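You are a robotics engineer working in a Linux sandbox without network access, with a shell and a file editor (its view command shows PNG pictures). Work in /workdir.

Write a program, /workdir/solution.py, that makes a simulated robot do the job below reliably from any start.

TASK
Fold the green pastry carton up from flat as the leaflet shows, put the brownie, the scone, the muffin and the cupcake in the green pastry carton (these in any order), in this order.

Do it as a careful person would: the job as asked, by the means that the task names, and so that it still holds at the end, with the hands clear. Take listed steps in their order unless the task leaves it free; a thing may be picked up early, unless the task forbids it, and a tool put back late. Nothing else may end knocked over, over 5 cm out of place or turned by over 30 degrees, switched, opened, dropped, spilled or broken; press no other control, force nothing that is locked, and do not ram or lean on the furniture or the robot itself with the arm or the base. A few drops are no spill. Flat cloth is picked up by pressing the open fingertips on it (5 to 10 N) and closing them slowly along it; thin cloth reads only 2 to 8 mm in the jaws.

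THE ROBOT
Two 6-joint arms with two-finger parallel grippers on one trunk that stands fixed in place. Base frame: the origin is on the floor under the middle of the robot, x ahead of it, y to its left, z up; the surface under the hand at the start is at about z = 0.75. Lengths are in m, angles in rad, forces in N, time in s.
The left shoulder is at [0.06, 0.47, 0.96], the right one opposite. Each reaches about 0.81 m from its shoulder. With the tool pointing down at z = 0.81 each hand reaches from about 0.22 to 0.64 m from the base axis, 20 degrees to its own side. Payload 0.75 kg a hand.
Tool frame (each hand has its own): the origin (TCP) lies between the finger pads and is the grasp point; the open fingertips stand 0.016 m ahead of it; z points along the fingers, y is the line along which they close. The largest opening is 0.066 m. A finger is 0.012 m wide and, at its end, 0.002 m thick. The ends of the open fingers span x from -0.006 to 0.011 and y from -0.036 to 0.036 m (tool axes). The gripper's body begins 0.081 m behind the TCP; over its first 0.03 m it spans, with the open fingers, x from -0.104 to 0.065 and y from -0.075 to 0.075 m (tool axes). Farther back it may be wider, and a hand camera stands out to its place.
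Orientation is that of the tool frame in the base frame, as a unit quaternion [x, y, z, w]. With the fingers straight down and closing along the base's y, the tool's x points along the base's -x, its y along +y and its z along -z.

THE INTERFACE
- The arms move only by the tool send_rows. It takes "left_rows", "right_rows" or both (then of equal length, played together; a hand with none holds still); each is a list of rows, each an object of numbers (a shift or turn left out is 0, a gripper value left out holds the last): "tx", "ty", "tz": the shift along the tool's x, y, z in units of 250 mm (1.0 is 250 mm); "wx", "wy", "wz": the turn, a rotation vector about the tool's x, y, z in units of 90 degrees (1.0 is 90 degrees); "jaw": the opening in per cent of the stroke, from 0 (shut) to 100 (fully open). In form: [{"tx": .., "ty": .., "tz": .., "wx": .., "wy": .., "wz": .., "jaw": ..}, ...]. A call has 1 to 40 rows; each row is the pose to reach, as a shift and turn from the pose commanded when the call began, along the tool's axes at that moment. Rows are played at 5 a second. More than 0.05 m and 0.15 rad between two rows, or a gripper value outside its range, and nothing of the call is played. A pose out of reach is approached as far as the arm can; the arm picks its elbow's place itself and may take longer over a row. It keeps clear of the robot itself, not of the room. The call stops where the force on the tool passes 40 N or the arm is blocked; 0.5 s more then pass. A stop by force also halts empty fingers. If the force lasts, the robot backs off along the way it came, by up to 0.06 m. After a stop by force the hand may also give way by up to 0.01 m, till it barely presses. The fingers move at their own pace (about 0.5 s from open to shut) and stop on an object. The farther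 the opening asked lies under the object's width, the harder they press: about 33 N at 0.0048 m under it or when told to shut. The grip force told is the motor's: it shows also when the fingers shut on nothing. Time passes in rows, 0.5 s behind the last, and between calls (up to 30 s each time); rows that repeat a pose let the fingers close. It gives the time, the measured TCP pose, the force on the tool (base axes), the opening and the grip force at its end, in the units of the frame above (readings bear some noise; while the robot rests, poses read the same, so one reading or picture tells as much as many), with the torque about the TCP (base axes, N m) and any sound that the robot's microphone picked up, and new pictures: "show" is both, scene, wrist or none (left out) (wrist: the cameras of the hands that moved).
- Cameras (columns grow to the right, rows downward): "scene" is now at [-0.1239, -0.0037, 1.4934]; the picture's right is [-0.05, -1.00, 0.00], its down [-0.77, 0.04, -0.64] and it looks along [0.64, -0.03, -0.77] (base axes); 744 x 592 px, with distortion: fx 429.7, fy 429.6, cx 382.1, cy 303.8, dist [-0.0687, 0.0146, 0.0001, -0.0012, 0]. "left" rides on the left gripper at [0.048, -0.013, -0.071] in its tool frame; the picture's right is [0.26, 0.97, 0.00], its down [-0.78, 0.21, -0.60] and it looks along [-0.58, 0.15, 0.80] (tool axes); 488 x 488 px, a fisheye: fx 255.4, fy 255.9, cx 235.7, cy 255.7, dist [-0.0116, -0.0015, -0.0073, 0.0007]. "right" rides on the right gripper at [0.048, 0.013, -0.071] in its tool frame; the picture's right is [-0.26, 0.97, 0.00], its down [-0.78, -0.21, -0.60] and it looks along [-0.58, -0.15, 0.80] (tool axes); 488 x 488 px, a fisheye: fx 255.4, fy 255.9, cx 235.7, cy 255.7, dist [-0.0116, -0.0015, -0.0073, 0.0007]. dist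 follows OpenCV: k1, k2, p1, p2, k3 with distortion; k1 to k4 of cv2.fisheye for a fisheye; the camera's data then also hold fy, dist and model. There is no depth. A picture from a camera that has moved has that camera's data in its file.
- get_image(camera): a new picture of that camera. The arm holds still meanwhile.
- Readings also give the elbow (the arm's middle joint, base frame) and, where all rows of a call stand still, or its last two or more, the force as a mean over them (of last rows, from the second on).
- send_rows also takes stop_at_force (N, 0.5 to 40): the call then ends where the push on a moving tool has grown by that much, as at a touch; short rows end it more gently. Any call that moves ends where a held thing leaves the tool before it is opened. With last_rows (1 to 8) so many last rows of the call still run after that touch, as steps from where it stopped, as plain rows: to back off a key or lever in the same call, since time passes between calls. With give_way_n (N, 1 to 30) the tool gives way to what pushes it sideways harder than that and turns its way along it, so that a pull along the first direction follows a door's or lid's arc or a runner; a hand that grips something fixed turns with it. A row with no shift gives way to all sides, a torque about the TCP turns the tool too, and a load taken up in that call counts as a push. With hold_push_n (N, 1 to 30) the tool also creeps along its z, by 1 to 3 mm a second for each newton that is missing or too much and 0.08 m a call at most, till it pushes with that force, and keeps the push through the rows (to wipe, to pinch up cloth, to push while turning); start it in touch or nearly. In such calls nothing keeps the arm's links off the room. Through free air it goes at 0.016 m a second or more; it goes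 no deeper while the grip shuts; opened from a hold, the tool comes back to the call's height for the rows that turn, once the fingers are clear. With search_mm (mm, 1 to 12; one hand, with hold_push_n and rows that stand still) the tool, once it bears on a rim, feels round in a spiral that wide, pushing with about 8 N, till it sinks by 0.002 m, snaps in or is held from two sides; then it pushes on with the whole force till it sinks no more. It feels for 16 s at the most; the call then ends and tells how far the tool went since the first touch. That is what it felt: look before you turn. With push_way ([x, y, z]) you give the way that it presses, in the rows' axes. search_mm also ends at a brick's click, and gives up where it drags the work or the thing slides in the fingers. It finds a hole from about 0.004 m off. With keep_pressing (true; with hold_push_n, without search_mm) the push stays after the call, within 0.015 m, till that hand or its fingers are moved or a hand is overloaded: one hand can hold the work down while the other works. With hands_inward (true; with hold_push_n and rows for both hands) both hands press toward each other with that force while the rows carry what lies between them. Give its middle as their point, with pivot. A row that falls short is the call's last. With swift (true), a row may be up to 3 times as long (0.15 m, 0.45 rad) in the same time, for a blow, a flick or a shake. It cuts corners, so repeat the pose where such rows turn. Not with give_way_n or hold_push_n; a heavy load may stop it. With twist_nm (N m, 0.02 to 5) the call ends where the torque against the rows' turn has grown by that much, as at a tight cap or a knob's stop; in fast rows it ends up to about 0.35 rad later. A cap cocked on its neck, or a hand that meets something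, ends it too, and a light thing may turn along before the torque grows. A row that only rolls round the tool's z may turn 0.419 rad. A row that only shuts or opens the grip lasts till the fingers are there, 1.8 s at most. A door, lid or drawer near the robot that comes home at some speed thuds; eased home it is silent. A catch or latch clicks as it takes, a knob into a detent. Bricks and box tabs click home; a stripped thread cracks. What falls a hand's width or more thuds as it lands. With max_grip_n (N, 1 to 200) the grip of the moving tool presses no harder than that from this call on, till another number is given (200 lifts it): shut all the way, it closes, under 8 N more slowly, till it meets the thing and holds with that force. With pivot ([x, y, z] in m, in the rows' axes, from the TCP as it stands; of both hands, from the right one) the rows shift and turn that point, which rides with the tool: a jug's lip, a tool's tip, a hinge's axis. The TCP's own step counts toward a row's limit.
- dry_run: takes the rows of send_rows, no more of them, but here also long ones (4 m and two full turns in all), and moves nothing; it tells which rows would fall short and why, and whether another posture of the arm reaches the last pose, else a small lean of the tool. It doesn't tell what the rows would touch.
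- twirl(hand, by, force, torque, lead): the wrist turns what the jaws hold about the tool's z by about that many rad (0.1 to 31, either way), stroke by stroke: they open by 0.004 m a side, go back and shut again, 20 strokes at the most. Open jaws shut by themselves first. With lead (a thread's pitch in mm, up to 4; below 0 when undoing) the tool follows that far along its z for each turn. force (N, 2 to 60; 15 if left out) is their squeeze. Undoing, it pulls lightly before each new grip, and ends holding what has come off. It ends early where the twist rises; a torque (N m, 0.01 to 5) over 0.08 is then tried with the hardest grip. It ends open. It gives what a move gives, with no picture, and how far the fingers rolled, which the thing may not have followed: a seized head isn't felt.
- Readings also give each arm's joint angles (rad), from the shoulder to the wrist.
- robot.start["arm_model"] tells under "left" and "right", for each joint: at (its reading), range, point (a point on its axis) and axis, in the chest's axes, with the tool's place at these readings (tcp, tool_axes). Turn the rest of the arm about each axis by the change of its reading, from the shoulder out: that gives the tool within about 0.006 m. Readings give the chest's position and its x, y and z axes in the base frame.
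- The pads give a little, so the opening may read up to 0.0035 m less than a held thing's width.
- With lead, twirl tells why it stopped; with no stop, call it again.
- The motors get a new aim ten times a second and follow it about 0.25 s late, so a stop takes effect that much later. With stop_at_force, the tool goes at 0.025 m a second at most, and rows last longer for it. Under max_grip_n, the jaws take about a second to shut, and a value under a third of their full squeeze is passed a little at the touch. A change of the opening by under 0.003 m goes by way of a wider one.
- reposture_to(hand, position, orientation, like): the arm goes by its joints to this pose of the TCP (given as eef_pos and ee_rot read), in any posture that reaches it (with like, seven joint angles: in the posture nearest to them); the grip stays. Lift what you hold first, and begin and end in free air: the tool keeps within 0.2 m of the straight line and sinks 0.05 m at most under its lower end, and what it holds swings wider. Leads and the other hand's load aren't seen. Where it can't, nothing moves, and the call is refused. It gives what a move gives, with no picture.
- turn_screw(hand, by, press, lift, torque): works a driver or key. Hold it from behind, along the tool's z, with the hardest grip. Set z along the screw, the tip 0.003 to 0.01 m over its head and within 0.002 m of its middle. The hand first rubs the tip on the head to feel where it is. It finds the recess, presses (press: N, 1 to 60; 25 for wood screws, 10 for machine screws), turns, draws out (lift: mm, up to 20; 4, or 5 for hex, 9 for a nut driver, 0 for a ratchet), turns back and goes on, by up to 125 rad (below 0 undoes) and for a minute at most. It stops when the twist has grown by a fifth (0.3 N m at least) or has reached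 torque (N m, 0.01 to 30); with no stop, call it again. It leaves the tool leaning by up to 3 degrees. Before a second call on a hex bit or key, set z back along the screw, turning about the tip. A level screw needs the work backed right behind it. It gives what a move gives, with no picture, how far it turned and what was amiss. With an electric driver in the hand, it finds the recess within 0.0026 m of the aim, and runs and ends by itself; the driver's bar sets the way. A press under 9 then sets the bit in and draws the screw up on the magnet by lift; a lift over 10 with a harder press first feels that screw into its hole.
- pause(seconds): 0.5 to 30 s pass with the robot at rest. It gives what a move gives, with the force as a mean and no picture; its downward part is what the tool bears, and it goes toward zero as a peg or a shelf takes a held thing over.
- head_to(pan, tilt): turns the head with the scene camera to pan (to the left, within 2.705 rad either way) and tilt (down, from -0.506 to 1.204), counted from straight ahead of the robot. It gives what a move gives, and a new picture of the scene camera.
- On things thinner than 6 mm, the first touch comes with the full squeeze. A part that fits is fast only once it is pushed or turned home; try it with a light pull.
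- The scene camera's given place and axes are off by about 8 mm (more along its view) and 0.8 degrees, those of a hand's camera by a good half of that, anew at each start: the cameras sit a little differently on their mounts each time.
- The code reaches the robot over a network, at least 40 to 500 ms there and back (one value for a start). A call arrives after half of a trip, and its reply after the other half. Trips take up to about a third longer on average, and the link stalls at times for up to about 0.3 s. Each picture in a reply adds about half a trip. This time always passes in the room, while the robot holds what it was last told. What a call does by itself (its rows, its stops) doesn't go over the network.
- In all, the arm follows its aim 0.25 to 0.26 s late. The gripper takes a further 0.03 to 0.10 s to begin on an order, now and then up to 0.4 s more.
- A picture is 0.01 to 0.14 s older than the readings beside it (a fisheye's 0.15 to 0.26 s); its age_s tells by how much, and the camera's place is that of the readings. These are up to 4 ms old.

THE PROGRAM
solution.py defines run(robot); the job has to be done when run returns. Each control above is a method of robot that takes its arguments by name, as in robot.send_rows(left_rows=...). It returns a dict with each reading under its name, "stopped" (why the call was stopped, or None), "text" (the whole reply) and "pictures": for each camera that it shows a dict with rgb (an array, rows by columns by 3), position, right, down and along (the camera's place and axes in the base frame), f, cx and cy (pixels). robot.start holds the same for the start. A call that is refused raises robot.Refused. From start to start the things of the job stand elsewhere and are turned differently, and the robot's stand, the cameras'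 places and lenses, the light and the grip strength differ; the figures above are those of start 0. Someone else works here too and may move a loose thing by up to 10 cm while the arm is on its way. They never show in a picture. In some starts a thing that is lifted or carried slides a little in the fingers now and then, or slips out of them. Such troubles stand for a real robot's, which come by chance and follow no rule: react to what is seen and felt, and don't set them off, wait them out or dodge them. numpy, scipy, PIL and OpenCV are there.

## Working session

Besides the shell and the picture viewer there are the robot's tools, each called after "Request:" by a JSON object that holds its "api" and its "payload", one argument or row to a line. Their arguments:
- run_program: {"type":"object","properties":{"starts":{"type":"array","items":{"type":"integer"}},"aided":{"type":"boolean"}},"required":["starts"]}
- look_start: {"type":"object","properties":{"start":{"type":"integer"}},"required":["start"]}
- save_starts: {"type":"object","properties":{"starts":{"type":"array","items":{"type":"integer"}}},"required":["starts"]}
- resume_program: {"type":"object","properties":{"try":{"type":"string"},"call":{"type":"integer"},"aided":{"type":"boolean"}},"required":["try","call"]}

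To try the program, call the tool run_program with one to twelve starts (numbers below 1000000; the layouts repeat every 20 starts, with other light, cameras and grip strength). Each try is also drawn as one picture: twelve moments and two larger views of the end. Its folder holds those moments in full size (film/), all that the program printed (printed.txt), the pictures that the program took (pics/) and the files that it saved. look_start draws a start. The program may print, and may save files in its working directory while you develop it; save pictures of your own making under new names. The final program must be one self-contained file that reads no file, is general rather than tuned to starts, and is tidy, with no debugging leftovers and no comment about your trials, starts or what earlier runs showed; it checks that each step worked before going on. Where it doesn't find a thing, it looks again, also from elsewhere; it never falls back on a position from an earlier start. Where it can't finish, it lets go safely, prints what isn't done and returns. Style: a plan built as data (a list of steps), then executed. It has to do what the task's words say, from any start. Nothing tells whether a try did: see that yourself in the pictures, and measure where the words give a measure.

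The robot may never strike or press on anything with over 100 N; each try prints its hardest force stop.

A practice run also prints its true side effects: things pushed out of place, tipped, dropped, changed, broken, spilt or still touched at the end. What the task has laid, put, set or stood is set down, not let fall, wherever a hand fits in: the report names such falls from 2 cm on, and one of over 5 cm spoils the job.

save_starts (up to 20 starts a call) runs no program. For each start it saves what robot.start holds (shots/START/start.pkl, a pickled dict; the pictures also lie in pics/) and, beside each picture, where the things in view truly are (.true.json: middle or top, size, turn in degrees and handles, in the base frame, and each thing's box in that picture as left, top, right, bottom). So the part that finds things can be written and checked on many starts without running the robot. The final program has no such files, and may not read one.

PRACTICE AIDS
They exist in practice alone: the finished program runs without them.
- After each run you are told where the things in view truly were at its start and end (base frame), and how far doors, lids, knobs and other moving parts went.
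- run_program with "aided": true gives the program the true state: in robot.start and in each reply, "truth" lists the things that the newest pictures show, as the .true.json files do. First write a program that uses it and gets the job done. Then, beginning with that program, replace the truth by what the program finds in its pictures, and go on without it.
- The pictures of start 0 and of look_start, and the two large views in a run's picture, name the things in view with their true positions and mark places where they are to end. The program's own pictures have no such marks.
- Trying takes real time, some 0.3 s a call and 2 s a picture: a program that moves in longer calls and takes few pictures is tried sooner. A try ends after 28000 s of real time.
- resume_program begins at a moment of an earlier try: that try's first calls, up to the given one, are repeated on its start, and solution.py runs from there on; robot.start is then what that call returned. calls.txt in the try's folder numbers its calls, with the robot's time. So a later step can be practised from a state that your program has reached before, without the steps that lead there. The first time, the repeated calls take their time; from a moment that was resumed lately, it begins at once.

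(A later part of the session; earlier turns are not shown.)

Request:
{"api": "run_program", "payload": {
  "starts": [303,311,307,315,317,308,301,302,304,306,313,318],
  "aided": false
}}

```text
start 303: the program ran to its end; ended at 1242 s after 465 calls; force stops 7, the hardest at 44 N; side effects: none; picture: runs/070_start303/film.png
truly, at the start (base frame, m): green pastry carton middle [0.333, 0.318, 0.751], turned -99.0 degrees; brownie middle [0.384, -0.059, 0.767], turned -75.0 degrees; green pastry carton inside top [0.337, 0.318, 0.752], turned -99.0 degrees; scone middle [0.297, -0.082, 0.77], turned -65.0 degrees; muffin middle [0.274, 0.005, 0.776], turned -60.0 degrees; cupcake middle [0.361, 0.028, 0.78], turned -70.0 degrees; steel platter middle [0.329, -0.027, 0.755], turned -75.0 degrees; ink pad middle [0.499, -0.005, 0.757], turned -90.0 degrees; green pastry carton right inner wall middle [0.307, 0.152, 0.751], turned to 0.0 degrees (shut 90.0, open 0.0); green pastry carton right wall top middle [0.311, 0.175, 0.751], turned to 0.0 degrees (shut 90.0, open 0.0); green pastry carton right back ear middle [0.393, 0.183, 0.751], turned to 0.0 degrees (shut 90.0, open 0.0); green pastry carton front wall middle [0.252, 0.331, 0.751], turned to 0.0 degrees (shut 90.0, open 0.0); green pastry carton right outer wall middle [0.314, 0.198, 0.751], turned to 0.0 degrees (shut 90.0, open 0.0); marker pen middle [0.53, -0.12, 0.759], turned -2.0 degrees; order card middle [0.5, 0.15, 0.75], turned -88.0 degrees; green pastry carton back wall middle [0.414, 0.306, 0.751], turned to 0.0 degrees (shut 90.0, open 0.0)
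truly, at the end (base frame, m): green pastry carton middle [0.285, 0.201, 0.751], turned -89.0 degrees; brownie middle [0.319, 0.16, 0.765], turned 0.0 degrees; green pastry carton inside top [0.289, 0.201, 0.752], turned -89.0 degrees; scone middle [0.314, 0.243, 0.768], turned -15.0 degrees; muffin middle [0.263, 0.246, 0.774], turned -26.0 degrees; cupcake middle [0.261, 0.16, 0.778], turned -30.0 degrees; open cake box middle [0.524, 0.56, 0.784], turned -87.0 degrees; green pastry carton left wall top middle [0.284, 0.3, 0.793], turned to 88.1 degrees (shut 90.0, open 0.0); green pastry carton left back ear middle [0.319, 0.3, 0.771], turned to 89.5 degrees (shut 90.0, open 0.0); green pastry carton left outer wall middle [0.284, 0.302, 0.772], turned to 89.4 degrees (shut 90.0, open 0.0); green pastry carton left inner wall middle [0.284, 0.298, 0.773], turned to 92.1 degrees (shut 90.0, open 0.0); pastry carton leaflet middle [0.322, 0.816, 0.883], turned -86.0 degrees; green pastry carton left front ear middle [0.247, 0.299, 0.773], turned to 89.5 degrees (shut 90.0, open 0.0); open cake box middle [0.528, 0.305, 0.784], turned -94.0 degrees; left open cake box right dust flap middle [0.651, 0.487, 0.804], turned to 57.6 degrees (shut 89.0, open 0.0); left open cake box lid middle [0.637, 0.566, 0.787], turned to -120.0 degrees (shut 90.0, open -25.0)
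truly, parts that move: green pastry carton right inner wall turns from 90 (shut) to 0 (open) degrees: 0 at the start, -0.2 to 106.4 on the way, 92.2 at the end; green pastry carton right wall top turns from 90 (shut) to 0 (open) degrees: 0 at the start, 0 to 105.8 on the way, 88.3 at the end; green pastry carton right back ear turns from 90 (shut) to 0 (open) degrees: 0 at the start, -28 to 160.2 on the way, 89.5 at the end; green pastry carton front wall turns from 90 (shut) to 0 (open) degrees: 0 at the start, 0 to 153.7 on the way, 84.7 at the end; green pastry carton right outer wall turns from 90 (shut) to 0 (open) degrees: 0 at the start, -0.2 to 122.8 on the way, 89.4 at the end; green pastry carton back wall turns from 90 (shut) to 0 (open) degrees: 0 at the start, 0 to 152.1 on the way, 88.7 at the end; green pastry carton left outer wall turns from 90 (shut) to 0 (open) degrees: 0 at the start, -7.5 to 119.8 on the way, 89.4 at the end; green pastry carton left front ear turns from 90 (shut) to 0 (open) degrees: 0 at the start, -29.9 to 156 on the way, 89.5 at the end
The carton is folded and the four pastries are in it.

start 311: the program ran to its end; ended at 721 s after 295 calls; force stops 2, the hardest at 40 N; side effects: none; picture: runs/070_start311/film.png
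truly, at the start (base frame, m): green pastry carton middle [0.314, 0.277, 0.751], turned -113.0 degrees; brownie middle [0.38, -0.106, 0.767], turned -92.0 degrees; green pastry carton inside top [0.318, 0.275, 0.752], turned -113.0 degrees; scone middle [0.29, -0.103, 0.77], turned -82.0 degrees; muffin middle [0.294, -0.013, 0.776], turned -77.0 degrees; cupcake middle [0.384, -0.017, 0.78], turned -87.0 degrees; steel platter middle [0.337, -0.06, 0.755], turned -92.0 degrees; green pastry carton left back ear middle [0.437, 0.36, 0.751], turned to 0.0 degrees (shut 90.0, open 0.0); green pastry carton left outer wall middle [0.361, 0.389, 0.751], turned to 0.0 degrees (shut 90.0, open 0.0); green pastry carton left wall top middle [0.37, 0.41, 0.751], turned to 0.0 degrees (shut 90.0, open 0.0); green pastry carton back wall middle [0.39, 0.245, 0.751], turned to 0.0 degrees (shut 90.0, open 0.0); open cake box middle [0.528, 0.255, 0.784], turned -94.0 degrees; green pastry carton left inner wall middle [0.379, 0.432, 0.751], turned to 0.0 degrees (shut 90.0, open 0.0); ink pad middle [0.499, -0.055, 0.757], turned -90.0 degrees; green pastry carton left front ear middle [0.288, 0.423, 0.751], turned to 0.0 degrees (shut 90.0, open 0.0); green pastry carton front wall middle [0.238, 0.308, 0.751], turned to 0.0 degrees (shut 90.0, open 0.0)
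truly, at the end (base frame, m): green pastry carton middle [0.291, 0.243, 0.751], turned -87.0 degrees; brownie middle [0.38, -0.106, 0.767], turned -92.0 degrees; green pastry carton inside top [0.295, 0.243, 0.752], turned -87.0 degrees; scone middle [0.29, -0.103, 0.77], turned -82.0 degrees; muffin middle [0.294, -0.013, 0.776], turned -77.0 degrees; cupcake middle [0.384, -0.017, 0.78], turned -87.0 degrees; pastry carton leaflet middle [0.321, 0.742, 0.883], turned -95.0 degrees; green pastry carton left back ear middle [0.341, 0.366, 0.775], turned to 31.8 degrees (shut 90.0, open 0.0); green pastry carton left inner wall middle [0.283, 0.411, 0.752], turned to 1.2 degrees (shut 90.0, open 0.0); green pastry carton left wall top middle [0.284, 0.388, 0.751], turned to 1.0 degrees (shut 90.0, open 0.0); open cake box middle [0.524, 0.51, 0.784], turned -87.0 degrees; green pastry carton left outer wall middle [0.285, 0.365, 0.751], turned to -0.6 degrees (shut 90.0, open 0.0); green pastry carton left front ear middle [0.204, 0.364, 0.752], turned to 0.2 degrees (shut 90.0, open 0.0); green pastry carton back wall middle [0.36, 0.246, 0.77], turned to 66.3 degrees (shut 90.0, open 0.0); sponge middle [0.53, -0.27, 0.766]; left open cake box left dust flap middle [0.643, 0.595, 0.804], turned to 61.6 degrees (shut 89.0, open 0.0)
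truly, parts that move: green pastry carton left back ear turns from 90 (shut) to 0 (open) degrees: 0 at the start, 0 to 80 on the way, 31.8 at the end; green pastry carton left outer wall turns from 90 (shut) to 0 (open) degrees: 0 at the start, -16.1 to 2.2 on the way, -0.6 at the end; green pastry carton left wall top turns from 90 (shut) to 0 (open) degrees: 0 at the start, 0 to 11.4 on the way, 1 at the end; green pastry carton back wall turns from 90 (shut) to 0 (open) degrees: 0 at the start, 0 to 116.8 on the way, 66.3 at the end; green pastry carton left inner wall turns from 90 (shut) to 0 (open) degrees: 0 at the start, -0.1 to 1.6 on the way, 1.2 at the end; green pastry carton left front ear turns from 90 (shut) to 0 (open) degrees: 0 at the start, 0 to 2 on the way, 0.2 at the end; green pastry carton front wall turns from 90 (shut) to 0 (open) degrees: 0 at the start, 0 to 0.7 on the way, 0.4 at the end; desk fan vanes turns from 0 (shut) to 180 (open) degrees: 0 at the start, 0 to 0 on the way, 0 at the end
Could not raise the back wall: the flap does not stay up.
Not done: raise the back wall; raise the front wall; fold in the left back ear; fold in the left front ear; fold in the right back ear; fold in the right front ear; crease the right inner wall; raise the right end wall; crease the left inner wall; raise the left end wall; stand the back wall upright; stand the front wall upright; roll the left end over and lock it; roll the right end over and lock it; slide the carton up to the platter; put the cupcake in the carton; put the muffin in the carton; put the scone in the carton; put the brownie in the carton; check that all pastries are in the carton.

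start 307: the program ran to its end; ended at 1149 s after 402 calls; force stops 2, the hardest at 48 N; side effects: none; picture: runs/070_start307/film.png
truly, at the start (base frame, m): green pastry carton middle [0.377, 0.257, 0.751], turned -76.0 degrees; brownie middle [0.422, -0.161, 0.767], turned -101.0 degrees; green pastry carton inside top [0.381, 0.258, 0.752], turned -76.0 degrees; scone middle [0.334, -0.145, 0.77], turned -91.0 degrees; muffin middle [0.35, -0.056, 0.776], turned -86.0 degrees; cupcake middle [0.439, -0.073, 0.78], turned -96.0 degrees; green pastry carton back wall middle [0.457, 0.277, 0.751], turned to 0.0 degrees (shut 90.0, open 0.0); green pastry carton front wall middle [0.298, 0.236, 0.751], turned to 0.0 degrees (shut 90.0, open 0.0); green pastry carton left outer wall middle [0.347, 0.375, 0.751], turned to 0.0 degrees (shut 90.0, open 0.0); green pastry carton left wall top middle [0.341, 0.397, 0.751], turned to 0.0 degrees (shut 90.0, open 0.0); green pastry carton left back ear middle [0.424, 0.397, 0.751], turned to 0.0 degrees (shut 90.0, open 0.0); green pastry carton left front ear middle [0.268, 0.357, 0.751], turned to 0.0 degrees (shut 90.0, open 0.0); green pastry carton right outer wall middle [0.408, 0.138, 0.751], turned to 0.0 degrees (shut 90.0, open 0.0); green pastry carton left inner wall middle [0.335, 0.419, 0.751], turned to 0.0 degrees (shut 90.0, open 0.0); green pastry carton right back ear middle [0.487, 0.156, 0.751], turned to 0.0 degrees (shut 90.0, open 0.0); green pastry carton right wall top middle [0.414, 0.116, 0.751], turned to 0.0 degrees (shut 90.0, open 0.0)
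truly, at the end (base frame, m): green pastry carton middle [0.303, 0.119, 0.751], turned -92.0 degrees; brownie middle [0.277, 0.076, 0.765], turned 178.0 degrees; green pastry carton inside top [0.307, 0.118, 0.752], turned -92.0 degrees; scone middle [0.278, 0.16, 0.768], turned 149.0 degrees; muffin middle [0.332, 0.074, 0.774], turned -56.0 degrees; cupcake middle [0.33, 0.157, 0.778], turned -37.0 degrees; pastry carton leaflet middle [0.372, 0.736, 0.883], turned -85.0 degrees; open cake box middle [0.574, 0.51, 0.784], turned -87.0 degrees; green pastry carton left wall top middle [0.306, 0.217, 0.793], turned to 88.5 degrees (shut 90.0, open 0.0); green pastry carton left outer wall middle [0.306, 0.22, 0.772], turned to 89.4 degrees (shut 90.0, open 0.0); green pastry carton left inner wall middle [0.306, 0.215, 0.773], turned to 91.6 degrees (shut 90.0, open 0.0); left open cake box lid middle [0.688, 0.516, 0.787], turned to -120.0 degrees (shut 90.0, open -25.0)
truly, parts that move: green pastry carton back wall turns from 90 (shut) to 0 (open) degrees: 0 at the start, 0 to 152.3 on the way, 88.7 at the end; green pastry carton front wall turns from 90 (shut) to 0 (open) degrees: 0 at the start, 0 to 154.7 on the way, 86 at the end; green pastry carton left outer wall turns from 90 (shut) to 0 (open) degrees: 0 at the start, -2.1 to 119.2 on the way, 89.4 at the end; green pastry carton left wall top turns from 90 (shut) to 0 (open) degrees: 0 at the start, -1 to 94.9 on the way, 88.5 at the end; green pastry carton left back ear turns from 90 (shut) to 0 (open) degrees: 0 at the start, -29.6 to 155.1 on the way, 89.5 at the end; green pastry carton left front ear turns from 90 (shut) to 0 (open) degrees: 0 at the start, -31.7 to 155 on the way, 89.5 at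 the end; green pastry carton right outer wall turns from 90 (shut) to 0 (open) degrees: 0 at the start, -0.2 to 119.2 on the way, 89.4 at the end; green pastry carton left inner wall turns from 90 (shut) to 0 (open) degrees: 0 at the start, 0 to 95.6 on the way, 91.6 at the end
The carton is folded and the four pastries are in it.

start 315: the program ran to its end; ended at 1024 s after 428 calls; force stops 3, the hardest at 42 N; side effects: none; picture: runs/070_start315/film.png
truly, at the start (base frame, m): green pastry carton middle [0.412, 0.254, 0.751], turned -76.0 degrees; brownie middle [0.479, -0.17, 0.767], turned -76.0 degrees; green pastry carton inside top [0.416, 0.255, 0.752], turned -76.0 degrees; scone middle [0.391, -0.192, 0.77], turned -66.0 degrees; muffin middle [0.37, -0.104, 0.776], turned -61.0 degrees; cupcake middle [0.457, -0.083, 0.78], turned -71.0 degrees; steel platter middle [0.424, -0.137, 0.755], turned -76.0 degrees; green pastry carton right front ear middle [0.364, 0.113, 0.751], turned to 0.0 degrees (shut 90.0, open 0.0); green pastry carton front wall middle [0.332, 0.233, 0.751], turned to 0.0 degrees (shut 90.0, open 0.0); green pastry carton right outer wall middle [0.442, 0.135, 0.751], turned to 0.0 degrees (shut 90.0, open 0.0); green pastry carton right wall top middle [0.448, 0.113, 0.751], turned to 0.0 degrees (shut 90.0, open 0.0); green pastry carton right inner wall middle [0.453, 0.091, 0.751], turned to 0.0 degrees (shut 90.0, open 0.0); ink pad middle [0.599, -0.105, 0.757], turned -90.0 degrees; green pastry carton left front ear middle [0.303, 0.355, 0.751], turned to 0.0 degrees (shut 90.0, open 0.0); green pastry carton right back ear middle [0.521, 0.152, 0.751], turned to 0.0 degrees (shut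 90.0, open 0.0); green pastry carton back wall middle [0.491, 0.274, 0.751], turned to 0.0 degrees (shut 90.0, open 0.0)
truly, at the end (base frame, m): green pastry carton middle [0.361, 0.078, 0.751], turned -89.0 degrees; brownie middle [0.337, 0.036, 0.765], turned -89.0 degrees; green pastry carton inside top [0.365, 0.078, 0.752], turned -89.0 degrees; scone middle [0.389, 0.037, 0.768], turned -144.0 degrees; muffin middle [0.339, 0.121, 0.774], turned -9.0 degrees; cupcake middle [0.393, 0.122, 0.778], turned -24.0 degrees; pastry carton leaflet middle [0.425, 0.704, 0.883], turned -88.0 degrees; open cake box middle [0.624, 0.46, 0.784], turned -87.0 degrees; sponge middle [0.63, -0.32, 0.766]; green pastry carton left wall top middle [0.359, 0.177, 0.793], turned to 88.2 degrees (shut 90.0, open 0.0)
truly, parts that move: green pastry carton right front ear turns from 90 (shut) to 0 (open) degrees: 0 at the start, -29.8 to 155.1 on the way, 89.5 at the end; green pastry carton front wall turns from 90 (shut) to 0 (open) degrees: 0 at the start, 0 to 153.5 on the way, 87.9 at the end; green pastry carton right outer wall turns from 90 (shut) to 0 (open) degrees: 0 at the start, -0.1 to 119.4 on the way, 89.4 at the end; green pastry carton right wall top turns from 90 (shut) to 0 (open) degrees: 0 at the start, 0 to 106.7 on the way, 88.3 at the end; green pastry carton right inner wall turns from 90 (shut) to 0 (open) degrees: 0 at the start, -0.4 to 107.3 on the way, 92.2 at the end; green pastry carton left front ear turns from 90 (shut) to 0 (open) degrees: 0 at the start, -29.9 to 153.5 on the way, 89.5 at the end; green pastry carton right back ear turns from 90 (shut) to 0 (open) degrees: 0 at the start, -28.9 to 154.9 on the way, 89.5 at the end; green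 pastry carton back wall turns from 90 (shut) to 0 (open) degrees: 0 at the start, 0 to 152.6 on the way, 85.5 at the end
The carton is folded and the four pastries are in it.

start 317: the program ran to its end; ended at 1174 s after 417 calls; force stops 0; side effects: none; picture: runs/070_start317/film.png
truly, at the start (base frame, m): green pastry carton middle [0.404, 0.223, 0.751], turned -96.0 degrees; brownie middle [0.43, -0.14, 0.767], turned -91.0 degrees; green pastry carton inside top [0.408, 0.223, 0.752], turned -96.0 degrees; scone middle [0.34, -0.139, 0.77], turned -81.0 degrees; muffin middle [0.341, -0.049, 0.776], turned -76.0 degrees; cupcake middle [0.431, -0.05, 0.78], turned -86.0 degrees; steel platter middle [0.386, -0.095, 0.755], turned -91.0 degrees; green pastry carton front wall middle [0.323, 0.232, 0.751], turned to 0.0 degrees (shut 90.0, open 0.0); green pastry carton right inner wall middle [0.387, 0.056, 0.751], turned to 0.0 degrees (shut 90.0, open 0.0); green pastry carton left outer wall middle [0.417, 0.345, 0.751], turned to 0.0 degrees (shut 90.0, open 0.0); green pastry carton left front ear middle [0.337, 0.356, 0.751], turned to 0.0 degrees (shut 90.0, open 0.0); green pastry carton right wall top middle [0.39, 0.079, 0.751], turned to 0.0 degrees (shut 90.0, open 0.0); green pastry carton back wall middle [0.486, 0.215, 0.751], turned to 0.0 degrees (shut 90.0, open 0.0); green pastry carton left wall top middle [0.419, 0.368, 0.751], turned to 0.0 degrees (shut 90.0, open 0.0); green pastry carton right front ear middle [0.312, 0.108, 0.751], turned to 0.0 degrees (shut 90.0, open 0.0); green pastry carton right outer wall middle [0.392, 0.102, 0.751], turned to 0.0 degrees (shut 90.0, open 0.0)
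truly, at the end (base frame, m): green pastry carton middle [0.309, 0.107, 0.751], turned -90.0 degrees; brownie middle [0.282, 0.069, 0.765], turned 0.0 degrees; green pastry carton inside top [0.313, 0.107, 0.752], turned -90.0 degrees; scone middle [0.338, 0.066, 0.768], turned -130.0 degrees; muffin middle [0.34, 0.151, 0.774], turned -25.0 degrees; cupcake middle [0.285, 0.149, 0.778], turned -46.0 degrees; pastry carton leaflet middle [0.37, 0.692, 0.883], turned -91.0 degrees; open cake box middle [0.574, 0.51, 0.784], turned -87.0 degrees; green pastry carton left wall top middle [0.31, 0.206, 0.793], turned to 89.0 degrees (shut 90.0, open 0.0); green pastry carton left outer wall middle [0.31, 0.208, 0.772], turned to 89.3 degrees (shut 90.0, open 0.0); green pastry carton left inner wall middle [0.31, 0.203, 0.773], turned to 90.0 degrees (shut 90.0, open 0.0); green pastry carton left front ear middle [0.274, 0.206, 0.772], turned to 89.5 degrees (shut 90.0, open 0.0); sponge middle [0.58, -0.27, 0.766]
truly, parts that move: green pastry carton front wall turns from 90 (shut) to 0 (open) degrees: 0 at the start, 0 to 154.3 on the way, 86.7 at the end; green pastry carton right inner wall turns from 90 (shut) to 0 (open) degrees: 0 at the start, -0.1 to 107.4 on the way, 89.2 at the end; green pastry carton left outer wall turns from 90 (shut) to 0 (open) degrees: 0 at the start, -5.6 to 122.7 on the way, 89.3 at the end; green pastry carton left front ear turns from 90 (shut) to 0 (open) degrees: 0 at the start, -43.8 to 155.1 on the way, 89.5 at the end; green pastry carton right wall top turns from 90 (shut) to 0 (open) degrees: 0 at the start, -0.1 to 90.2 on the way, 89.8 at the end; green pastry carton back wall turns from 90 (shut) to 0 (open) degrees: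 0 at the start, 0 to 152.7 on the way, 87.6 at the end; green pastry carton left wall top turns from 90 (shut) to 0 (open) degrees: 0 at the start, -1 to 109.6 on the way, 89 at the end; green pastry carton right front ear turns from 90 (shut) to 0 (open) degrees: 0 at the start, -43.7 to 160.9 on the way, 89.5 at the end
The carton is folded and the four pastries are in it.

start 308: the program ran to its end; ended at 1191 s after 428 calls; force stops 1, the hardest at 40 N; side effects: none; picture: runs/070_start308/film.png
truly, at the start (base frame, m): green pastry carton middle [0.44, 0.225, 0.751], turned -85.0 degrees; brownie middle [0.459, -0.153, 0.767], turned -88.0 degrees; green pastry carton inside top [0.444, 0.225, 0.752], turned -85.0 degrees; scone middle [0.369, -0.155, 0.77], turned -78.0 degrees; muffin middle [0.366, -0.065, 0.776], turned -73.0 degrees; cupcake middle [0.456, -0.063, 0.78], turned -83.0 degrees; green pastry carton front wall middle [0.358, 0.218, 0.751], turned to 0.0 degrees (shut 90.0, open 0.0); green pastry carton right front ear middle [0.37, 0.094, 0.751], turned to 0.0 degrees (shut 90.0, open 0.0); steel platter middle [0.413, -0.109, 0.755], turned -88.0 degrees; green pastry carton right outer wall middle [0.45, 0.103, 0.751], turned to 0.0 degrees (shut 90.0, open 0.0); green pastry carton right wall top middle [0.452, 0.08, 0.751], turned to 0.0 degrees (shut 90.0, open 0.0); green pastry carton left front ear middle [0.35, 0.343, 0.751], turned to 0.0 degrees (shut 90.0, open 0.0); green pastry carton right inner wall middle [0.453, 0.057, 0.751], turned to 0.0 degrees (shut 90.0, open 0.0); green pastry carton left outer wall middle [0.431, 0.346, 0.751], turned to 0.0 degrees (shut 90.0, open 0.0);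 green pastry carton back wall middle [0.522, 0.231, 0.751], turned to 0.0 degrees (shut 90.0, open 0.0); green pastry carton right back ear middle [0.53, 0.107, 0.751], turned to 0.0 degrees (shut 90.0, open 0.0)
truly, at the end (base frame, m): green pastry carton middle [0.356, 0.097, 0.751], turned -89.0 degrees; brownie middle [0.389, 0.054, 0.765], turned -89.0 degrees; green pastry carton inside top [0.36, 0.097, 0.752], turned -89.0 degrees; scone middle [0.334, 0.054, 0.768], turned -114.0 degrees; muffin middle [0.332, 0.138, 0.774], turned -23.0 degrees; cupcake middle [0.386, 0.141, 0.778], turned -3.0 degrees; pastry carton leaflet middle [0.41, 0.639, 0.883], turned -89.0 degrees; open cake box middle [0.624, 0.46, 0.784], turned -87.0 degrees; green pastry carton left wall top middle [0.354, 0.196, 0.793], turned to 87.3 degrees (shut 90.0, open 0.0); sponge middle [0.63, -0.32, 0.766]; green pastry carton left outer wall middle [0.354, 0.198, 0.772], turned to 89.3 degrees (shut 90.0, open 0.0); green pastry carton left front ear middle [0.319, 0.195, 0.771], turned to 89.5 degrees (shut 90.0, open 0.0); green pastry carton left inner wall middle [0.354, 0.193, 0.773], turned to 91.7 degrees (shut 90.0, open 0.0)
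truly, parts that move: green pastry carton front wall turns from 90 (shut) to 0 (open) degrees: 0 at the start, 0 to 154 on the way, 88.5 at the end; green pastry carton right front ear turns from 90 (shut) to 0 (open) degrees: 0 at the start, -41.9 to 155.6 on the way, 89.5 at the end; green pastry carton right outer wall turns from 90 (shut) to 0 (open) degrees: 0 at the start, -0.2 to 116.3 on the way, 89.3 at the end; green pastry carton right wall top turns from 90 (shut) to 0 (open) degrees: 0 at the start, 0 to 92.5 on the way, 86.7 at the end; green pastry carton left front ear turns from 90 (shut) to 0 (open) degrees: 0 at the start, -42 to 156.1 on the way, 89.5 at the end; green pastry carton right inner wall turns from 90 (shut) to 0 (open) degrees: 0 at the start, 0 to 100.4 on the way, 92.3 at the end; green pastry carton left outer wall turns from 90 (shut) to 0 (open) degrees: 0 at the start, -8.9 to 118.2 on the way, 89.3 at the end; green pastry carton back wall turns from 90 (shut) to 0 (open) degrees: 0 at the start, 0 to 152.6 on the way, 85 at the end
The carton is folded and the four pastries are in it.

start 301: the program ran to its end; ended at 1112 s after 423 calls; force stops 1, the hardest at 41 N; side effects: none; picture: runs/070_start301/film.png
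truly, at the start (base frame, m): green pastry carton middle [0.405, 0.247, 0.751], turned -64.0 degrees; brownie middle [0.484, -0.183, 0.767], turned -82.0 degrees; green pastry carton inside top [0.409, 0.248, 0.752], turned -64.0 degrees; scone middle [0.395, -0.195, 0.77], turned -72.0 degrees; muffin middle [0.383, -0.106, 0.776], turned -67.0 degrees; cupcake middle [0.472, -0.094, 0.78], turned -77.0 degrees; green pastry carton front wall middle [0.331, 0.211, 0.751], turned to 0.0 degrees (shut 90.0, open 0.0); green pastry carton right front ear middle [0.386, 0.099, 0.751], turned to 0.0 degrees (shut 90.0, open 0.0); green pastry carton right outer wall middle [0.458, 0.137, 0.751], turned to 0.0 degrees (shut 90.0, open 0.0); green pastry carton left front ear middle [0.279, 0.324, 0.751], turned to 0.0 degrees (shut 90.0, open 0.0); green pastry carton back wall middle [0.479, 0.282, 0.751], turned to 0.0 degrees (shut 90.0, open 0.0); green pastry carton left outer wall middle [0.352, 0.357, 0.751], turned to 0.0 degrees (shut 90.0, open 0.0); green pastry carton right wall top middle [0.468, 0.116, 0.751], turned to 0.0 degrees (shut 90.0, open 0.0); green pastry carton left wall top middle [0.342, 0.378, 0.751], turned to 0.0 degrees (shut 90.0, open 0.0); green pastry carton right inner wall middle [0.478, 0.095, 0.751], turned to 0.0 degrees (shut 90.0, open 0.0); green pastry carton right back ear middle [0.532, 0.169, 0.751], turned to 0.0 degrees (shut 90.0, open 0.0)
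truly, at the end (base frame, m): green pastry carton middle [0.354, 0.08, 0.751], turned -89.0 degrees; brownie middle [0.33, 0.037, 0.765], turned -89.0 degrees; green pastry carton inside top [0.358, 0.08, 0.752], turned -89.0 degrees; scone middle [0.381, 0.037, 0.768], turned -153.0 degrees; muffin middle [0.331, 0.12, 0.774], turned -7.0 degrees; cupcake middle [0.386, 0.123, 0.778], turned -123.0 degrees; pastry carton leaflet middle [0.43, 0.716, 0.883], turned -86.0 degrees; open cake box middle [0.624, 0.46, 0.784], turned -87.0 degrees; green pastry carton left wall top middle [0.352, 0.179, 0.793], turned to 86.4 degrees (shut 90.0, open 0.0); sponge middle [0.63, -0.32, 0.766]
truly, parts that move: green pastry carton front wall turns from 90 (shut) to 0 (open) degrees: 0 at the start, 0 to 153.1 on the way, 87.7 at the end; green pastry carton right front ear turns from 90 (shut) to 0 (open) degrees: 0 at the start, -24.5 to 147.5 on the way, 89.5 at the end; green pastry carton right outer wall turns from 90 (shut) to 0 (open) degrees: 0 at the start, -0.1 to 113.5 on the way, 89.4 at the end; green pastry carton left front ear turns from 90 (shut) to 0 (open) degrees: 0 at the start, -24.9 to 151.8 on the way, 89.5 at the end; green pastry carton back wall turns from 90 (shut) to 0 (open) degrees: 0 at the start, 0 to 152.5 on the way, 85.1 at the end; green pastry carton left outer wall turns from 90 (shut) to 0 (open) degrees: 0 at the start, -3.5 to 121.8 on the way, 89.3 at the end; green pastry carton right wall top turns from 90 (shut) to 0 (open) degrees: 0 at the start, -0.2 to 108 on the way, 88.5 at the end; green pastry carton left wall top turns from 90 (shut) to 0 (open) degrees: 0 at the start, -0.9 to 90.8 on the way, 86.4 at the end
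The carton is folded and the four pastries are in it.

start 302: the program ran to its end; ended at 1366 s after 537 calls; force stops 3, the hardest at 40 N; side effects: none; picture: runs/070_start302/film.png
truly, at the start (base frame, m): green pastry carton middle [0.285, 0.171, 0.751], turned -86.0 degrees; brownie middle [0.352, -0.206, 0.767], turned -102.0 degrees; green pastry carton inside top [0.289, 0.171, 0.752], turned -86.0 degrees; scone middle [0.264, -0.187, 0.77], turned -92.0 degrees; muffin middle [0.284, -0.099, 0.776], turned -87.0 degrees; cupcake middle [0.372, -0.118, 0.78], turned -97.0 degrees; green pastry carton back wall middle [0.367, 0.177, 0.751], turned to 0.0 degrees (shut 90.0, open 0.0); green pastry carton right back ear middle [0.374, 0.052, 0.751], turned to 0.0 degrees (shut 90.0, open 0.0); green pastry carton right outer wall middle [0.294, 0.049, 0.751], turned to 0.0 degrees (shut 90.0, open 0.0); green pastry carton right wall top middle [0.296, 0.026, 0.751], turned to 0.0 degrees (shut 90.0, open 0.0); green pastry carton right inner wall middle [0.297, 0.003, 0.751], turned to 0.0 degrees (shut 90.0, open 0.0); green pastry carton front wall middle [0.203, 0.164, 0.751], turned to 0.0 degrees (shut 90.0, open 0.0); green pastry carton right front ear middle [0.214, 0.04, 0.751], turned to 0.0 degrees (shut 90.0, open 0.0); open cake box middle [0.528, 0.155, 0.784], turned -94.0 degrees; steel platter middle [0.318, -0.153, 0.755], turned -102.0 degrees; green pastry carton left outer wall middle [0.275, 0.292, 0.751], turned to 0.0 degrees (shut 90.0, open 0.0)
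truly, at the end (base frame, m): green pastry carton middle [0.304, 0.071, 0.751], turned -90.0 degrees; brownie middle [0.332, 0.031, 0.765], turned -179.0 degrees; green pastry carton inside top [0.308, 0.071, 0.752], turned -90.0 degrees; scone middle [0.278, 0.03, 0.768], turned -142.0 degrees; muffin middle [0.283, 0.114, 0.774], turned -8.0 degrees; cupcake middle [0.332, 0.117, 0.778], turned -106.0 degrees; pastry carton leaflet middle [0.314, 0.605, 0.883], turned -85.0 degrees; sponge middle [0.53, -0.37, 0.766]; open cake box middle [0.524, 0.41, 0.784], turned -87.0 degrees; left open cake box left dust flap middle [0.643, 0.494, 0.804], turned to 61.6 degrees (shut 89.0, open 0.0); marker pen middle [0.53, -0.27, 0.759], turned -2.0 degrees; top green box blank tuck flap middle [0.549, 0.71, 0.758], turned to -0.0 degrees (shut 90.0, open 0.0); left open cake box lid middle [0.638, 0.416, 0.787], turned to -120.0 degrees (shut 90.0, open -25.0); top green box blank left dust flap middle [0.622, 0.623, 0.758], turned to 0.0 degrees (shut 90.0, open 0.0); left open cake box right dust flap middle [0.651, 0.337, 0.804], turned to 57.6 degrees (shut 89.0, open 0.0)
truly, parts that move: green pastry carton back wall turns from 90 (shut) to 0 (open) degrees: 0 at the start, 0 to 151.9 on the way, 88.7 at the end; green pastry carton right back ear turns from 90 (shut) to 0 (open) degrees: 0 at the start, -27.9 to 147.4 on the way, 89.5 at the end; green pastry carton right outer wall turns from 90 (shut) to 0 (open) degrees: 0 at the start, -0.1 to 118.4 on the way, 89.4 at the end; green pastry carton right wall top turns from 90 (shut) to 0 (open) degrees: 0 at the start, 0 to 103.4 on the way, 88 at the end; green pastry carton right inner wall turns from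 90 (shut) to 0 (open) degrees: 0 at the start, -0.1 to 106.6 on the way, 92.1 at the end; green pastry carton front wall turns from 90 (shut) to 0 (open) degrees: 0 at the start, 0 to 154.4 on the way, 88.5 at the end; green pastry carton right front ear turns from 90 (shut) to 0 (open) degrees: 0 at the start, -41.9 to 147.7 on the way, 89.5 at the end; green pastry carton left outer wall turns from 90 (shut) to 0 (open) degrees: 0 at the start, -6.3 to 118.6 on the way, 89.3 at the end
The carton is folded and the four pastries are in it.

start 304: the program ran to its end; ended at 1147 s after 456 calls; force stops 3, the hardest at 40 N; side effects: none; picture: runs/070_start304/film.png
truly, at the start (base frame, m): green pastry carton middle [0.315, 0.169, 0.751], turned -88.0 degrees; brownie middle [0.382, -0.163, 0.767], turned -82.0 degrees; green pastry carton inside top [0.319, 0.169, 0.752], turned -88.0 degrees; scone middle [0.293, -0.176, 0.77], turned -72.0 degrees; muffin middle [0.281, -0.087, 0.776], turned -67.0 degrees; cupcake middle [0.37, -0.074, 0.78], turned -77.0 degrees; green pastry carton back wall middle [0.397, 0.171, 0.751], turned to 0.0 degrees (shut 90.0, open 0.0); green pastry carton right back ear middle [0.399, 0.046, 0.751], turned to 0.0 degrees (shut 90.0, open 0.0); green pastry carton right outer wall middle [0.318, 0.047, 0.751], turned to 0.0 degrees (shut 90.0, open 0.0); open cake box middle [0.528, 0.205, 0.784], turned -94.0 degrees; green pastry carton right wall top middle [0.319, 0.023, 0.751], turned to 0.0 degrees (shut 90.0, open 0.0); order card middle [0.5, 0.05, 0.75], turned -88.0 degrees; green pastry carton right inner wall middle [0.319, 0.0, 0.751], turned to 0.0 degrees (shut 90.0, open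 0.0); green pastry carton front wall middle [0.233, 0.166, 0.751], turned to 0.0 degrees (shut 90.0, open 0.0); green pastry carton left back ear middle [0.392, 0.296, 0.751], turned to 0.0 degrees (shut 90.0, open 0.0); green pastry carton left outer wall middle [0.311, 0.29, 0.751], turned to 0.0 degrees (shut 90.0, open 0.0)
truly, at the end (base frame, m): green pastry carton middle [0.281, 0.092, 0.751], turned -90.0 degrees; brownie middle [0.309, 0.053, 0.765], turned -90.0 degrees; green pastry carton inside top [0.285, 0.092, 0.752], turned -90.0 degrees; scone middle [0.253, 0.052, 0.768], turned -124.0 degrees; muffin middle [0.256, 0.135, 0.774], turned 5.0 degrees; cupcake middle [0.312, 0.136, 0.778], turned -7.0 degrees; pastry carton leaflet middle [0.314, 0.681, 0.883], turned -87.0 degrees; open cake box middle [0.524, 0.462, 0.784], turned -88.0 degrees; sponge middle [0.53, -0.32, 0.766]; left open cake box left dust flap middle [0.645, 0.544, 0.804], turned to 61.6 degrees (shut 89.0, open 0.0); left open cake box lid middle [0.638, 0.466, 0.787], turned to -120.0 degrees (shut 90.0, open -25.0); green pastry carton left wall top middle [0.281, 0.191, 0.793], turned to 88.3 degrees (shut 90.0, open 0.0); left open cake box right dust flap middle [0.65, 0.387, 0.804], turned to 57.5 degrees (shut 89.0, open 0.0); green pastry carton left outer wall middle [0.281, 0.193, 0.772], turned to 89.4 degrees (shut 90.0, open 0.0); green pastry carton left inner wall middle [0.281, 0.188, 0.773], turned to 92.0 degrees (shut 90.0, open 0.0)
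truly, parts that move: green pastry carton back wall turns from 90 (shut) to 0 (open) degrees: 0 at the start, 0 to 152.7 on the way, 88.3 at the end; green pastry carton right back ear turns from 90 (shut) to 0 (open) degrees: 0 at the start, -25.9 to 149.8 on the way, 89.5 at the end; green pastry carton right outer wall turns from 90 (shut) to 0 (open) degrees: 0 at the start, -0.2 to 114.5 on the way, 89.3 at the end; green pastry carton right wall top turns from 90 (shut) to 0 (open) degrees: 0 at the start, 0 to 89.6 on the way, 86.3 at the end; green pastry carton right inner wall turns from 90 (shut) to 0 (open) degrees: 0 at the start, 0 to 103.1 on the way, 92.7 at the end; green pastry carton front wall turns from 90 (shut) to 0 (open) degrees: 0 at the start, 0 to 154.3 on the way, 84.9 at the end; green pastry carton left back ear turns from 90 (shut) to 0 (open) degrees: 0 at the start, -26.6 to 153.9 on the way, 89.5 at the end; green pastry carton left outer wall turns from 90 (shut) to 0 (open) degrees: 0 at the start, -6 to 119.6 on the way, 89.4 at the end
The carton is folded and the four pastries are in it.

start 306: the program ran to its end; ended at 1087 s after 447 calls; force stops 1, the hardest at 40 N; side effects: none; picture: runs/070_start306/film.png
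truly, at the start (base frame, m): green pastry carton middle [0.317, 0.182, 0.751], turned -103.0 degrees; brownie middle [0.385, -0.158, 0.767], turned -81.0 degrees; green pastry carton inside top [0.321, 0.181, 0.752], turned -103.0 degrees; scone middle [0.296, -0.173, 0.77], turned -71.0 degrees; muffin middle [0.281, -0.084, 0.776], turned -66.0 degrees; cupcake middle [0.37, -0.07, 0.78], turned -76.0 degrees; open cake box middle [0.528, 0.205, 0.784], turned -94.0 degrees; green pastry carton left back ear middle [0.424, 0.285, 0.751], turned to 0.0 degrees (shut 90.0, open 0.0); green pastry carton back wall middle [0.397, 0.163, 0.751], turned to 0.0 degrees (shut 90.0, open 0.0); green pastry carton left outer wall middle [0.345, 0.301, 0.751], turned to 0.0 degrees (shut 90.0, open 0.0); green pastry carton left wall top middle [0.35, 0.323, 0.751], turned to 0.0 degrees (shut 90.0, open 0.0); green pastry carton left inner wall middle [0.355, 0.346, 0.751], turned to 0.0 degrees (shut 90.0, open 0.0); right open cake box left dust flap middle [0.658, 0.274, 0.811], turned to 61.3 degrees (shut 89.0, open 0.0); right open cake box lid middle [0.645, 0.197, 0.793], turned to -114.2 degrees (shut 90.0, open -25.0); right open cake box right dust flap middle [0.647, 0.117, 0.81], turned to 57.7 degrees (shut 89.0, open 0.0); green pastry carton left front ear middle [0.267, 0.322, 0.751], turned to 0.0 degrees (shut 90.0, open 0.0)
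truly, at the end (base frame, m): green pastry carton middle [0.283, 0.098, 0.751], turned -90.0 degrees; brownie middle [0.312, 0.056, 0.765], turned 90.0 degrees; green pastry carton inside top [0.287, 0.098, 0.752], turned -90.0 degrees; scone middle [0.256, 0.055, 0.768], turned -118.0 degrees; muffin middle [0.261, 0.138, 0.774], turned -1.0 degrees; cupcake middle [0.314, 0.14, 0.778], turned -25.0 degrees; pastry carton leaflet middle [0.335, 0.663, 0.883], turned -88.0 degrees; open cake box middle [0.524, 0.46, 0.784], turned -87.0 degrees; sponge middle [0.53, -0.32, 0.766]; left open cake box left dust flap middle [0.643, 0.545, 0.804], turned to 61.6 degrees (shut 89.0, open 0.0); left open cake box lid middle [0.637, 0.466, 0.787], turned to -120.0 degrees (shut 90.0, open -25.0); green pastry carton left wall top middle [0.283, 0.196, 0.793], turned to 89.5 degrees (shut 90.0, open 0.0); green pastry carton left outer wall middle [0.283, 0.199, 0.772], turned to 89.3 degrees (shut 90.0, open 0.0); left open cake box right dust flap middle [0.651, 0.387, 0.804], turned to 57.6 degrees (shut 89.0, open 0.0); green pastry carton left inner wall middle [0.283, 0.194, 0.772], turned to 89.5 degrees (shut 90.0, open 0.0); green pastry carton left front ear middle [0.248, 0.196, 0.771], turned to 89.5 degrees (shut 90.0, open 0.0)
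truly, parts that move: green pastry carton left back ear turns from 90 (shut) to 0 (open) degrees: 0 at the start, -26.9 to 151.2 on the way, 89.5 at the end; green pastry carton back wall turns from 90 (shut) to 0 (open) degrees: 0 at the start, 0 to 151.7 on the way, 88.6 at the end; green pastry carton left outer wall turns from 90 (shut) to 0 (open) degrees: 0 at the start, -8.1 to 116.6 on the way, 89.3 at the end; green pastry carton left wall top turns from 90 (shut) to 0 (open) degrees: 0 at the start, -0.6 to 110.1 on the way, 89.5 at the end; green pastry carton left inner wall turns from 90 (shut) to 0 (open) degrees: 0 at the start, 0 to 108.2 on the way, 89.5 at the end; right open cake box left dust flap turns from 89 (shut) to 0 (open) degrees: 61.3 at the start, 61.3 to 61.3 on the way, 61.3 at the end; right open cake box lid turns from 90 (shut) to -25 (open) degrees: -114.2 at the start, -114.2 to -114.2 on the way, -114.2 at the end; right open cake box right dust flap turns from 89 (shut) to 0 (open) degrees: 57.7 at the start, 57.7 to 57.7 on the way, 57.7 at the end
The carton is folded and the four pastries are in it.

start 313: the program ran to its end; ended at 1216 s after 449 calls; force stops 0; side effects: none; picture: runs/070_start313/film.png
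truly, at the start (base frame, m): green pastry carton middle [0.306, 0.214, 0.751], turned -74.0 degrees; brownie middle [0.38, -0.105, 0.767], turned -9.0 degrees; green pastry carton inside top [0.31, 0.215, 0.752], turned -74.0 degrees; scone middle [0.366, -0.194, 0.77], turned 1.0 degrees; muffin middle [0.277, -0.18, 0.776], turned 6.0 degrees; cupcake middle [0.291, -0.091, 0.78], turned -4.0 degrees; green pastry carton back wall middle [0.385, 0.236, 0.751], turned to 0.0 degrees (shut 90.0, open 0.0); green pastry carton right back ear middle [0.418, 0.116, 0.751], turned to 0.0 degrees (shut 90.0, open 0.0); green pastry carton right outer wall middle [0.34, 0.096, 0.751], turned to 0.0 degrees (shut 90.0, open 0.0); green pastry carton right wall top middle [0.346, 0.074, 0.751], turned to 0.0 degrees (shut 90.0, open 0.0); order card middle [0.5, 0.15, 0.75], turned -88.0 degrees; green pastry carton right inner wall middle [0.352, 0.052, 0.751], turned to 0.0 degrees (shut 90.0, open 0.0); green pastry carton front wall middle [0.227, 0.191, 0.751], turned to 0.0 degrees (shut 90.0, open 0.0); green pastry carton right front ear middle [0.263, 0.072, 0.751], turned to 0.0 degrees (shut 90.0, open 0.0); open cake box middle [0.528, 0.305, 0.784], turned -94.0 degrees; green pastry carton left back ear middle [0.35, 0.356, 0.751], turned to 0.0 degrees (shut 90.0, open 0.0)
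truly, at the end (base frame, m): green pastry carton middle [0.287, 0.083, 0.751], turned -90.0 degrees; brownie middle [0.317, 0.041, 0.765], turned 0.0 degrees; green pastry carton inside top [0.291, 0.083, 0.752], turned -90.0 degrees; scone middle [0.257, 0.041, 0.768], turned -49.0 degrees; muffin middle [0.316, 0.129, 0.774], turned 76.0 degrees; cupcake middle [0.265, 0.127, 0.778], turned 67.0 degrees; pastry carton leaflet middle [0.314, 0.77, 0.883], turned -88.0 degrees; open cake box middle [0.524, 0.56, 0.784], turned -87.0 degrees; open cake box middle [0.528, 0.305, 0.784], turned -94.0 degrees; left open cake box right dust flap middle [0.651, 0.487, 0.804], turned to 57.6 degrees (shut 89.0, open 0.0); left open cake box lid middle [0.638, 0.566, 0.787], turned to -120.0 degrees (shut 90.0, open -25.0); desk fan vanes middle [0.743, 0.41, 1.015], turned to 0.0 degrees (shut 0.0, open 180.0); left open cake box left dust flap middle [0.643, 0.644, 0.804], turned to 61.6 degrees (shut 89.0, open 0.0); green pastry carton left wall top middle [0.288, 0.182, 0.793], turned to 88.9 degrees (shut 90.0, open 0.0); right open cake box left dust flap middle [0.658, 0.374, 0.811], turned to 61.3 degrees (shut 89.0, open 0.0); green pastry carton left outer wall middle [0.288, 0.184, 0.772], turned to 89.3 degrees (shut 90.0, open 0.0)
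truly, parts that move: green pastry carton back wall turns from 90 (shut) to 0 (open) degrees: 0 at the start, 0 to 152.3 on the way, 88.7 at the end; green pastry carton right back ear turns from 90 (shut) to 0 (open) degrees: 0 at the start, -23.1 to 151.6 on the way, 89.5 at the end; green pastry carton right outer wall turns from 90 (shut) to 0 (open) degrees: 0 at the start, -0.1 to 119.4 on the way, 89.4 at the end; green pastry carton right wall top turns from 90 (shut) to 0 (open) degrees: 0 at the start, 0 to 104.3 on the way, 88.4 at the end; green pastry carton right inner wall turns from 90 (shut) to 0 (open) degrees: 0 at the start, -0.1 to 105.6 on the way, 92 at the end; green pastry carton front wall turns from 90 (shut) to 0 (open) degrees: 0 at the start, 0 to 152.2 on the way, 85.1 at the end; green pastry carton right front ear turns from 90 (shut) to 0 (open) degrees: 0 at the start, -27.9 to 151.3 on the way, 89.5 at the end; green pastry carton left back ear turns from 90 (shut) to 0 (open) degrees: 0 at the start, -23.3 to 147.2 on the way, 89.5 at the end
The carton is folded and the four pastries are in it.

start 318: the program ran to its end; ended at 1113 s after 414 calls; force stops 0; side effects: none; picture: runs/070_start318/film.png
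truly, at the start (base frame, m): green pastry carton middle [0.44, 0.194, 0.751], turned -98.0 degrees; brownie middle [0.457, -0.173, 0.767], turned -91.0 degrees; green pastry carton inside top [0.444, 0.194, 0.752], turned -98.0 degrees; scone middle [0.367, -0.171, 0.77], turned -81.0 degrees; muffin middle [0.369, -0.081, 0.776], turned -76.0 degrees; cupcake middle [0.459, -0.083, 0.78], turned -86.0 degrees; green pastry carton front wall middle [0.359, 0.206, 0.751], turned to 0.0 degrees (shut 90.0, open 0.0); green pastry carton right front ear middle [0.342, 0.082, 0.751], turned to 0.0 degrees (shut 90.0, open 0.0); green pastry carton right outer wall middle [0.422, 0.074, 0.751], turned to 0.0 degrees (shut 90.0, open 0.0); steel platter middle [0.413, -0.127, 0.755], turned -91.0 degrees; green pastry carton right wall top middle [0.419, 0.05, 0.751], turned to 0.0 degrees (shut 90.0, open 0.0); green pastry carton right inner wall middle [0.416, 0.028, 0.751], turned to 0.0 degrees (shut 90.0, open 0.0); green pastry carton left front ear middle [0.378, 0.329, 0.751], turned to 0.0 degrees (shut 90.0, open 0.0); green pastry carton left outer wall middle [0.457, 0.315, 0.751], turned to 0.0 degrees (shut 90.0, open 0.0); green pastry carton back wall middle [0.521, 0.183, 0.751], turned to 0.0 degrees (shut 90.0, open 0.0); green pastry carton right back ear middle [0.502, 0.059, 0.751], turned to 0.0 degrees (shut 90.0, open 0.0)
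truly, at the end (base frame, m): green pastry carton middle [0.354, 0.09, 0.751], turned -91.0 degrees; brownie middle [0.383, 0.047, 0.765], turned 180.0 degrees; green pastry carton inside top [0.358, 0.09, 0.752], turned -91.0 degrees; scone middle [0.326, 0.05, 0.768], turned -119.0 degrees; muffin middle [0.337, 0.132, 0.774], turned 144.0 degrees; cupcake middle [0.384, 0.133, 0.778], turned -36.0 degrees; pastry carton leaflet middle [0.439, 0.673, 0.883], turned -89.0 degrees; green pastry carton left wall top middle [0.357, 0.189, 0.793], turned to 88.8 degrees (shut 90.0, open 0.0); open cake box middle [0.624, 0.46, 0.784], turned -87.0 degrees; green pastry carton left outer wall middle [0.357, 0.191, 0.772], turned to 89.4 degrees (shut 90.0, open 0.0); green pastry carton left inner wall middle [0.357, 0.186, 0.773], turned to 91.5 degrees (shut 90.0, open 0.0)
truly, parts that move: green pastry carton front wall turns from 90 (shut) to 0 (open) degrees: 0 at the start, 0 to 153.1 on the way, 87.9 at the end; green pastry carton right front ear turns from 90 (shut) to 0 (open) degrees: 0 at the start, -31.6 to 146.9 on the way, 89.5 at the end; green pastry carton right outer wall turns from 90 (shut) to 0 (open) degrees: 0 at the start, -0.2 to 119.3 on the way, 89.3 at the end; green pastry carton right wall top turns from 90 (shut) to 0 (open) degrees: 0 at the start, 0 to 106.9 on the way, 86.5 at the end; green pastry carton right inner wall turns from 90 (shut) to 0 (open) degrees: 0 at the start, -0.4 to 106.8 on the way, 92.5 at the end; green pastry carton left front ear turns from 90 (shut) to 0 (open) degrees: 0 at the start, -31.8 to 153.3 on the way, 89.5 at the end; green pastry carton left outer wall turns from 90 (shut) to 0 (open) degrees: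 0 at the start, -7.3 to 118.3 on the way, 89.4 at the end; green pastry carton back wall turns from 90 (shut) to 0 (open) degrees: 0 at the start, 0 to 152.7 on the way, 85.5 at the end
The carton is folded and the four pastries are in it.
```

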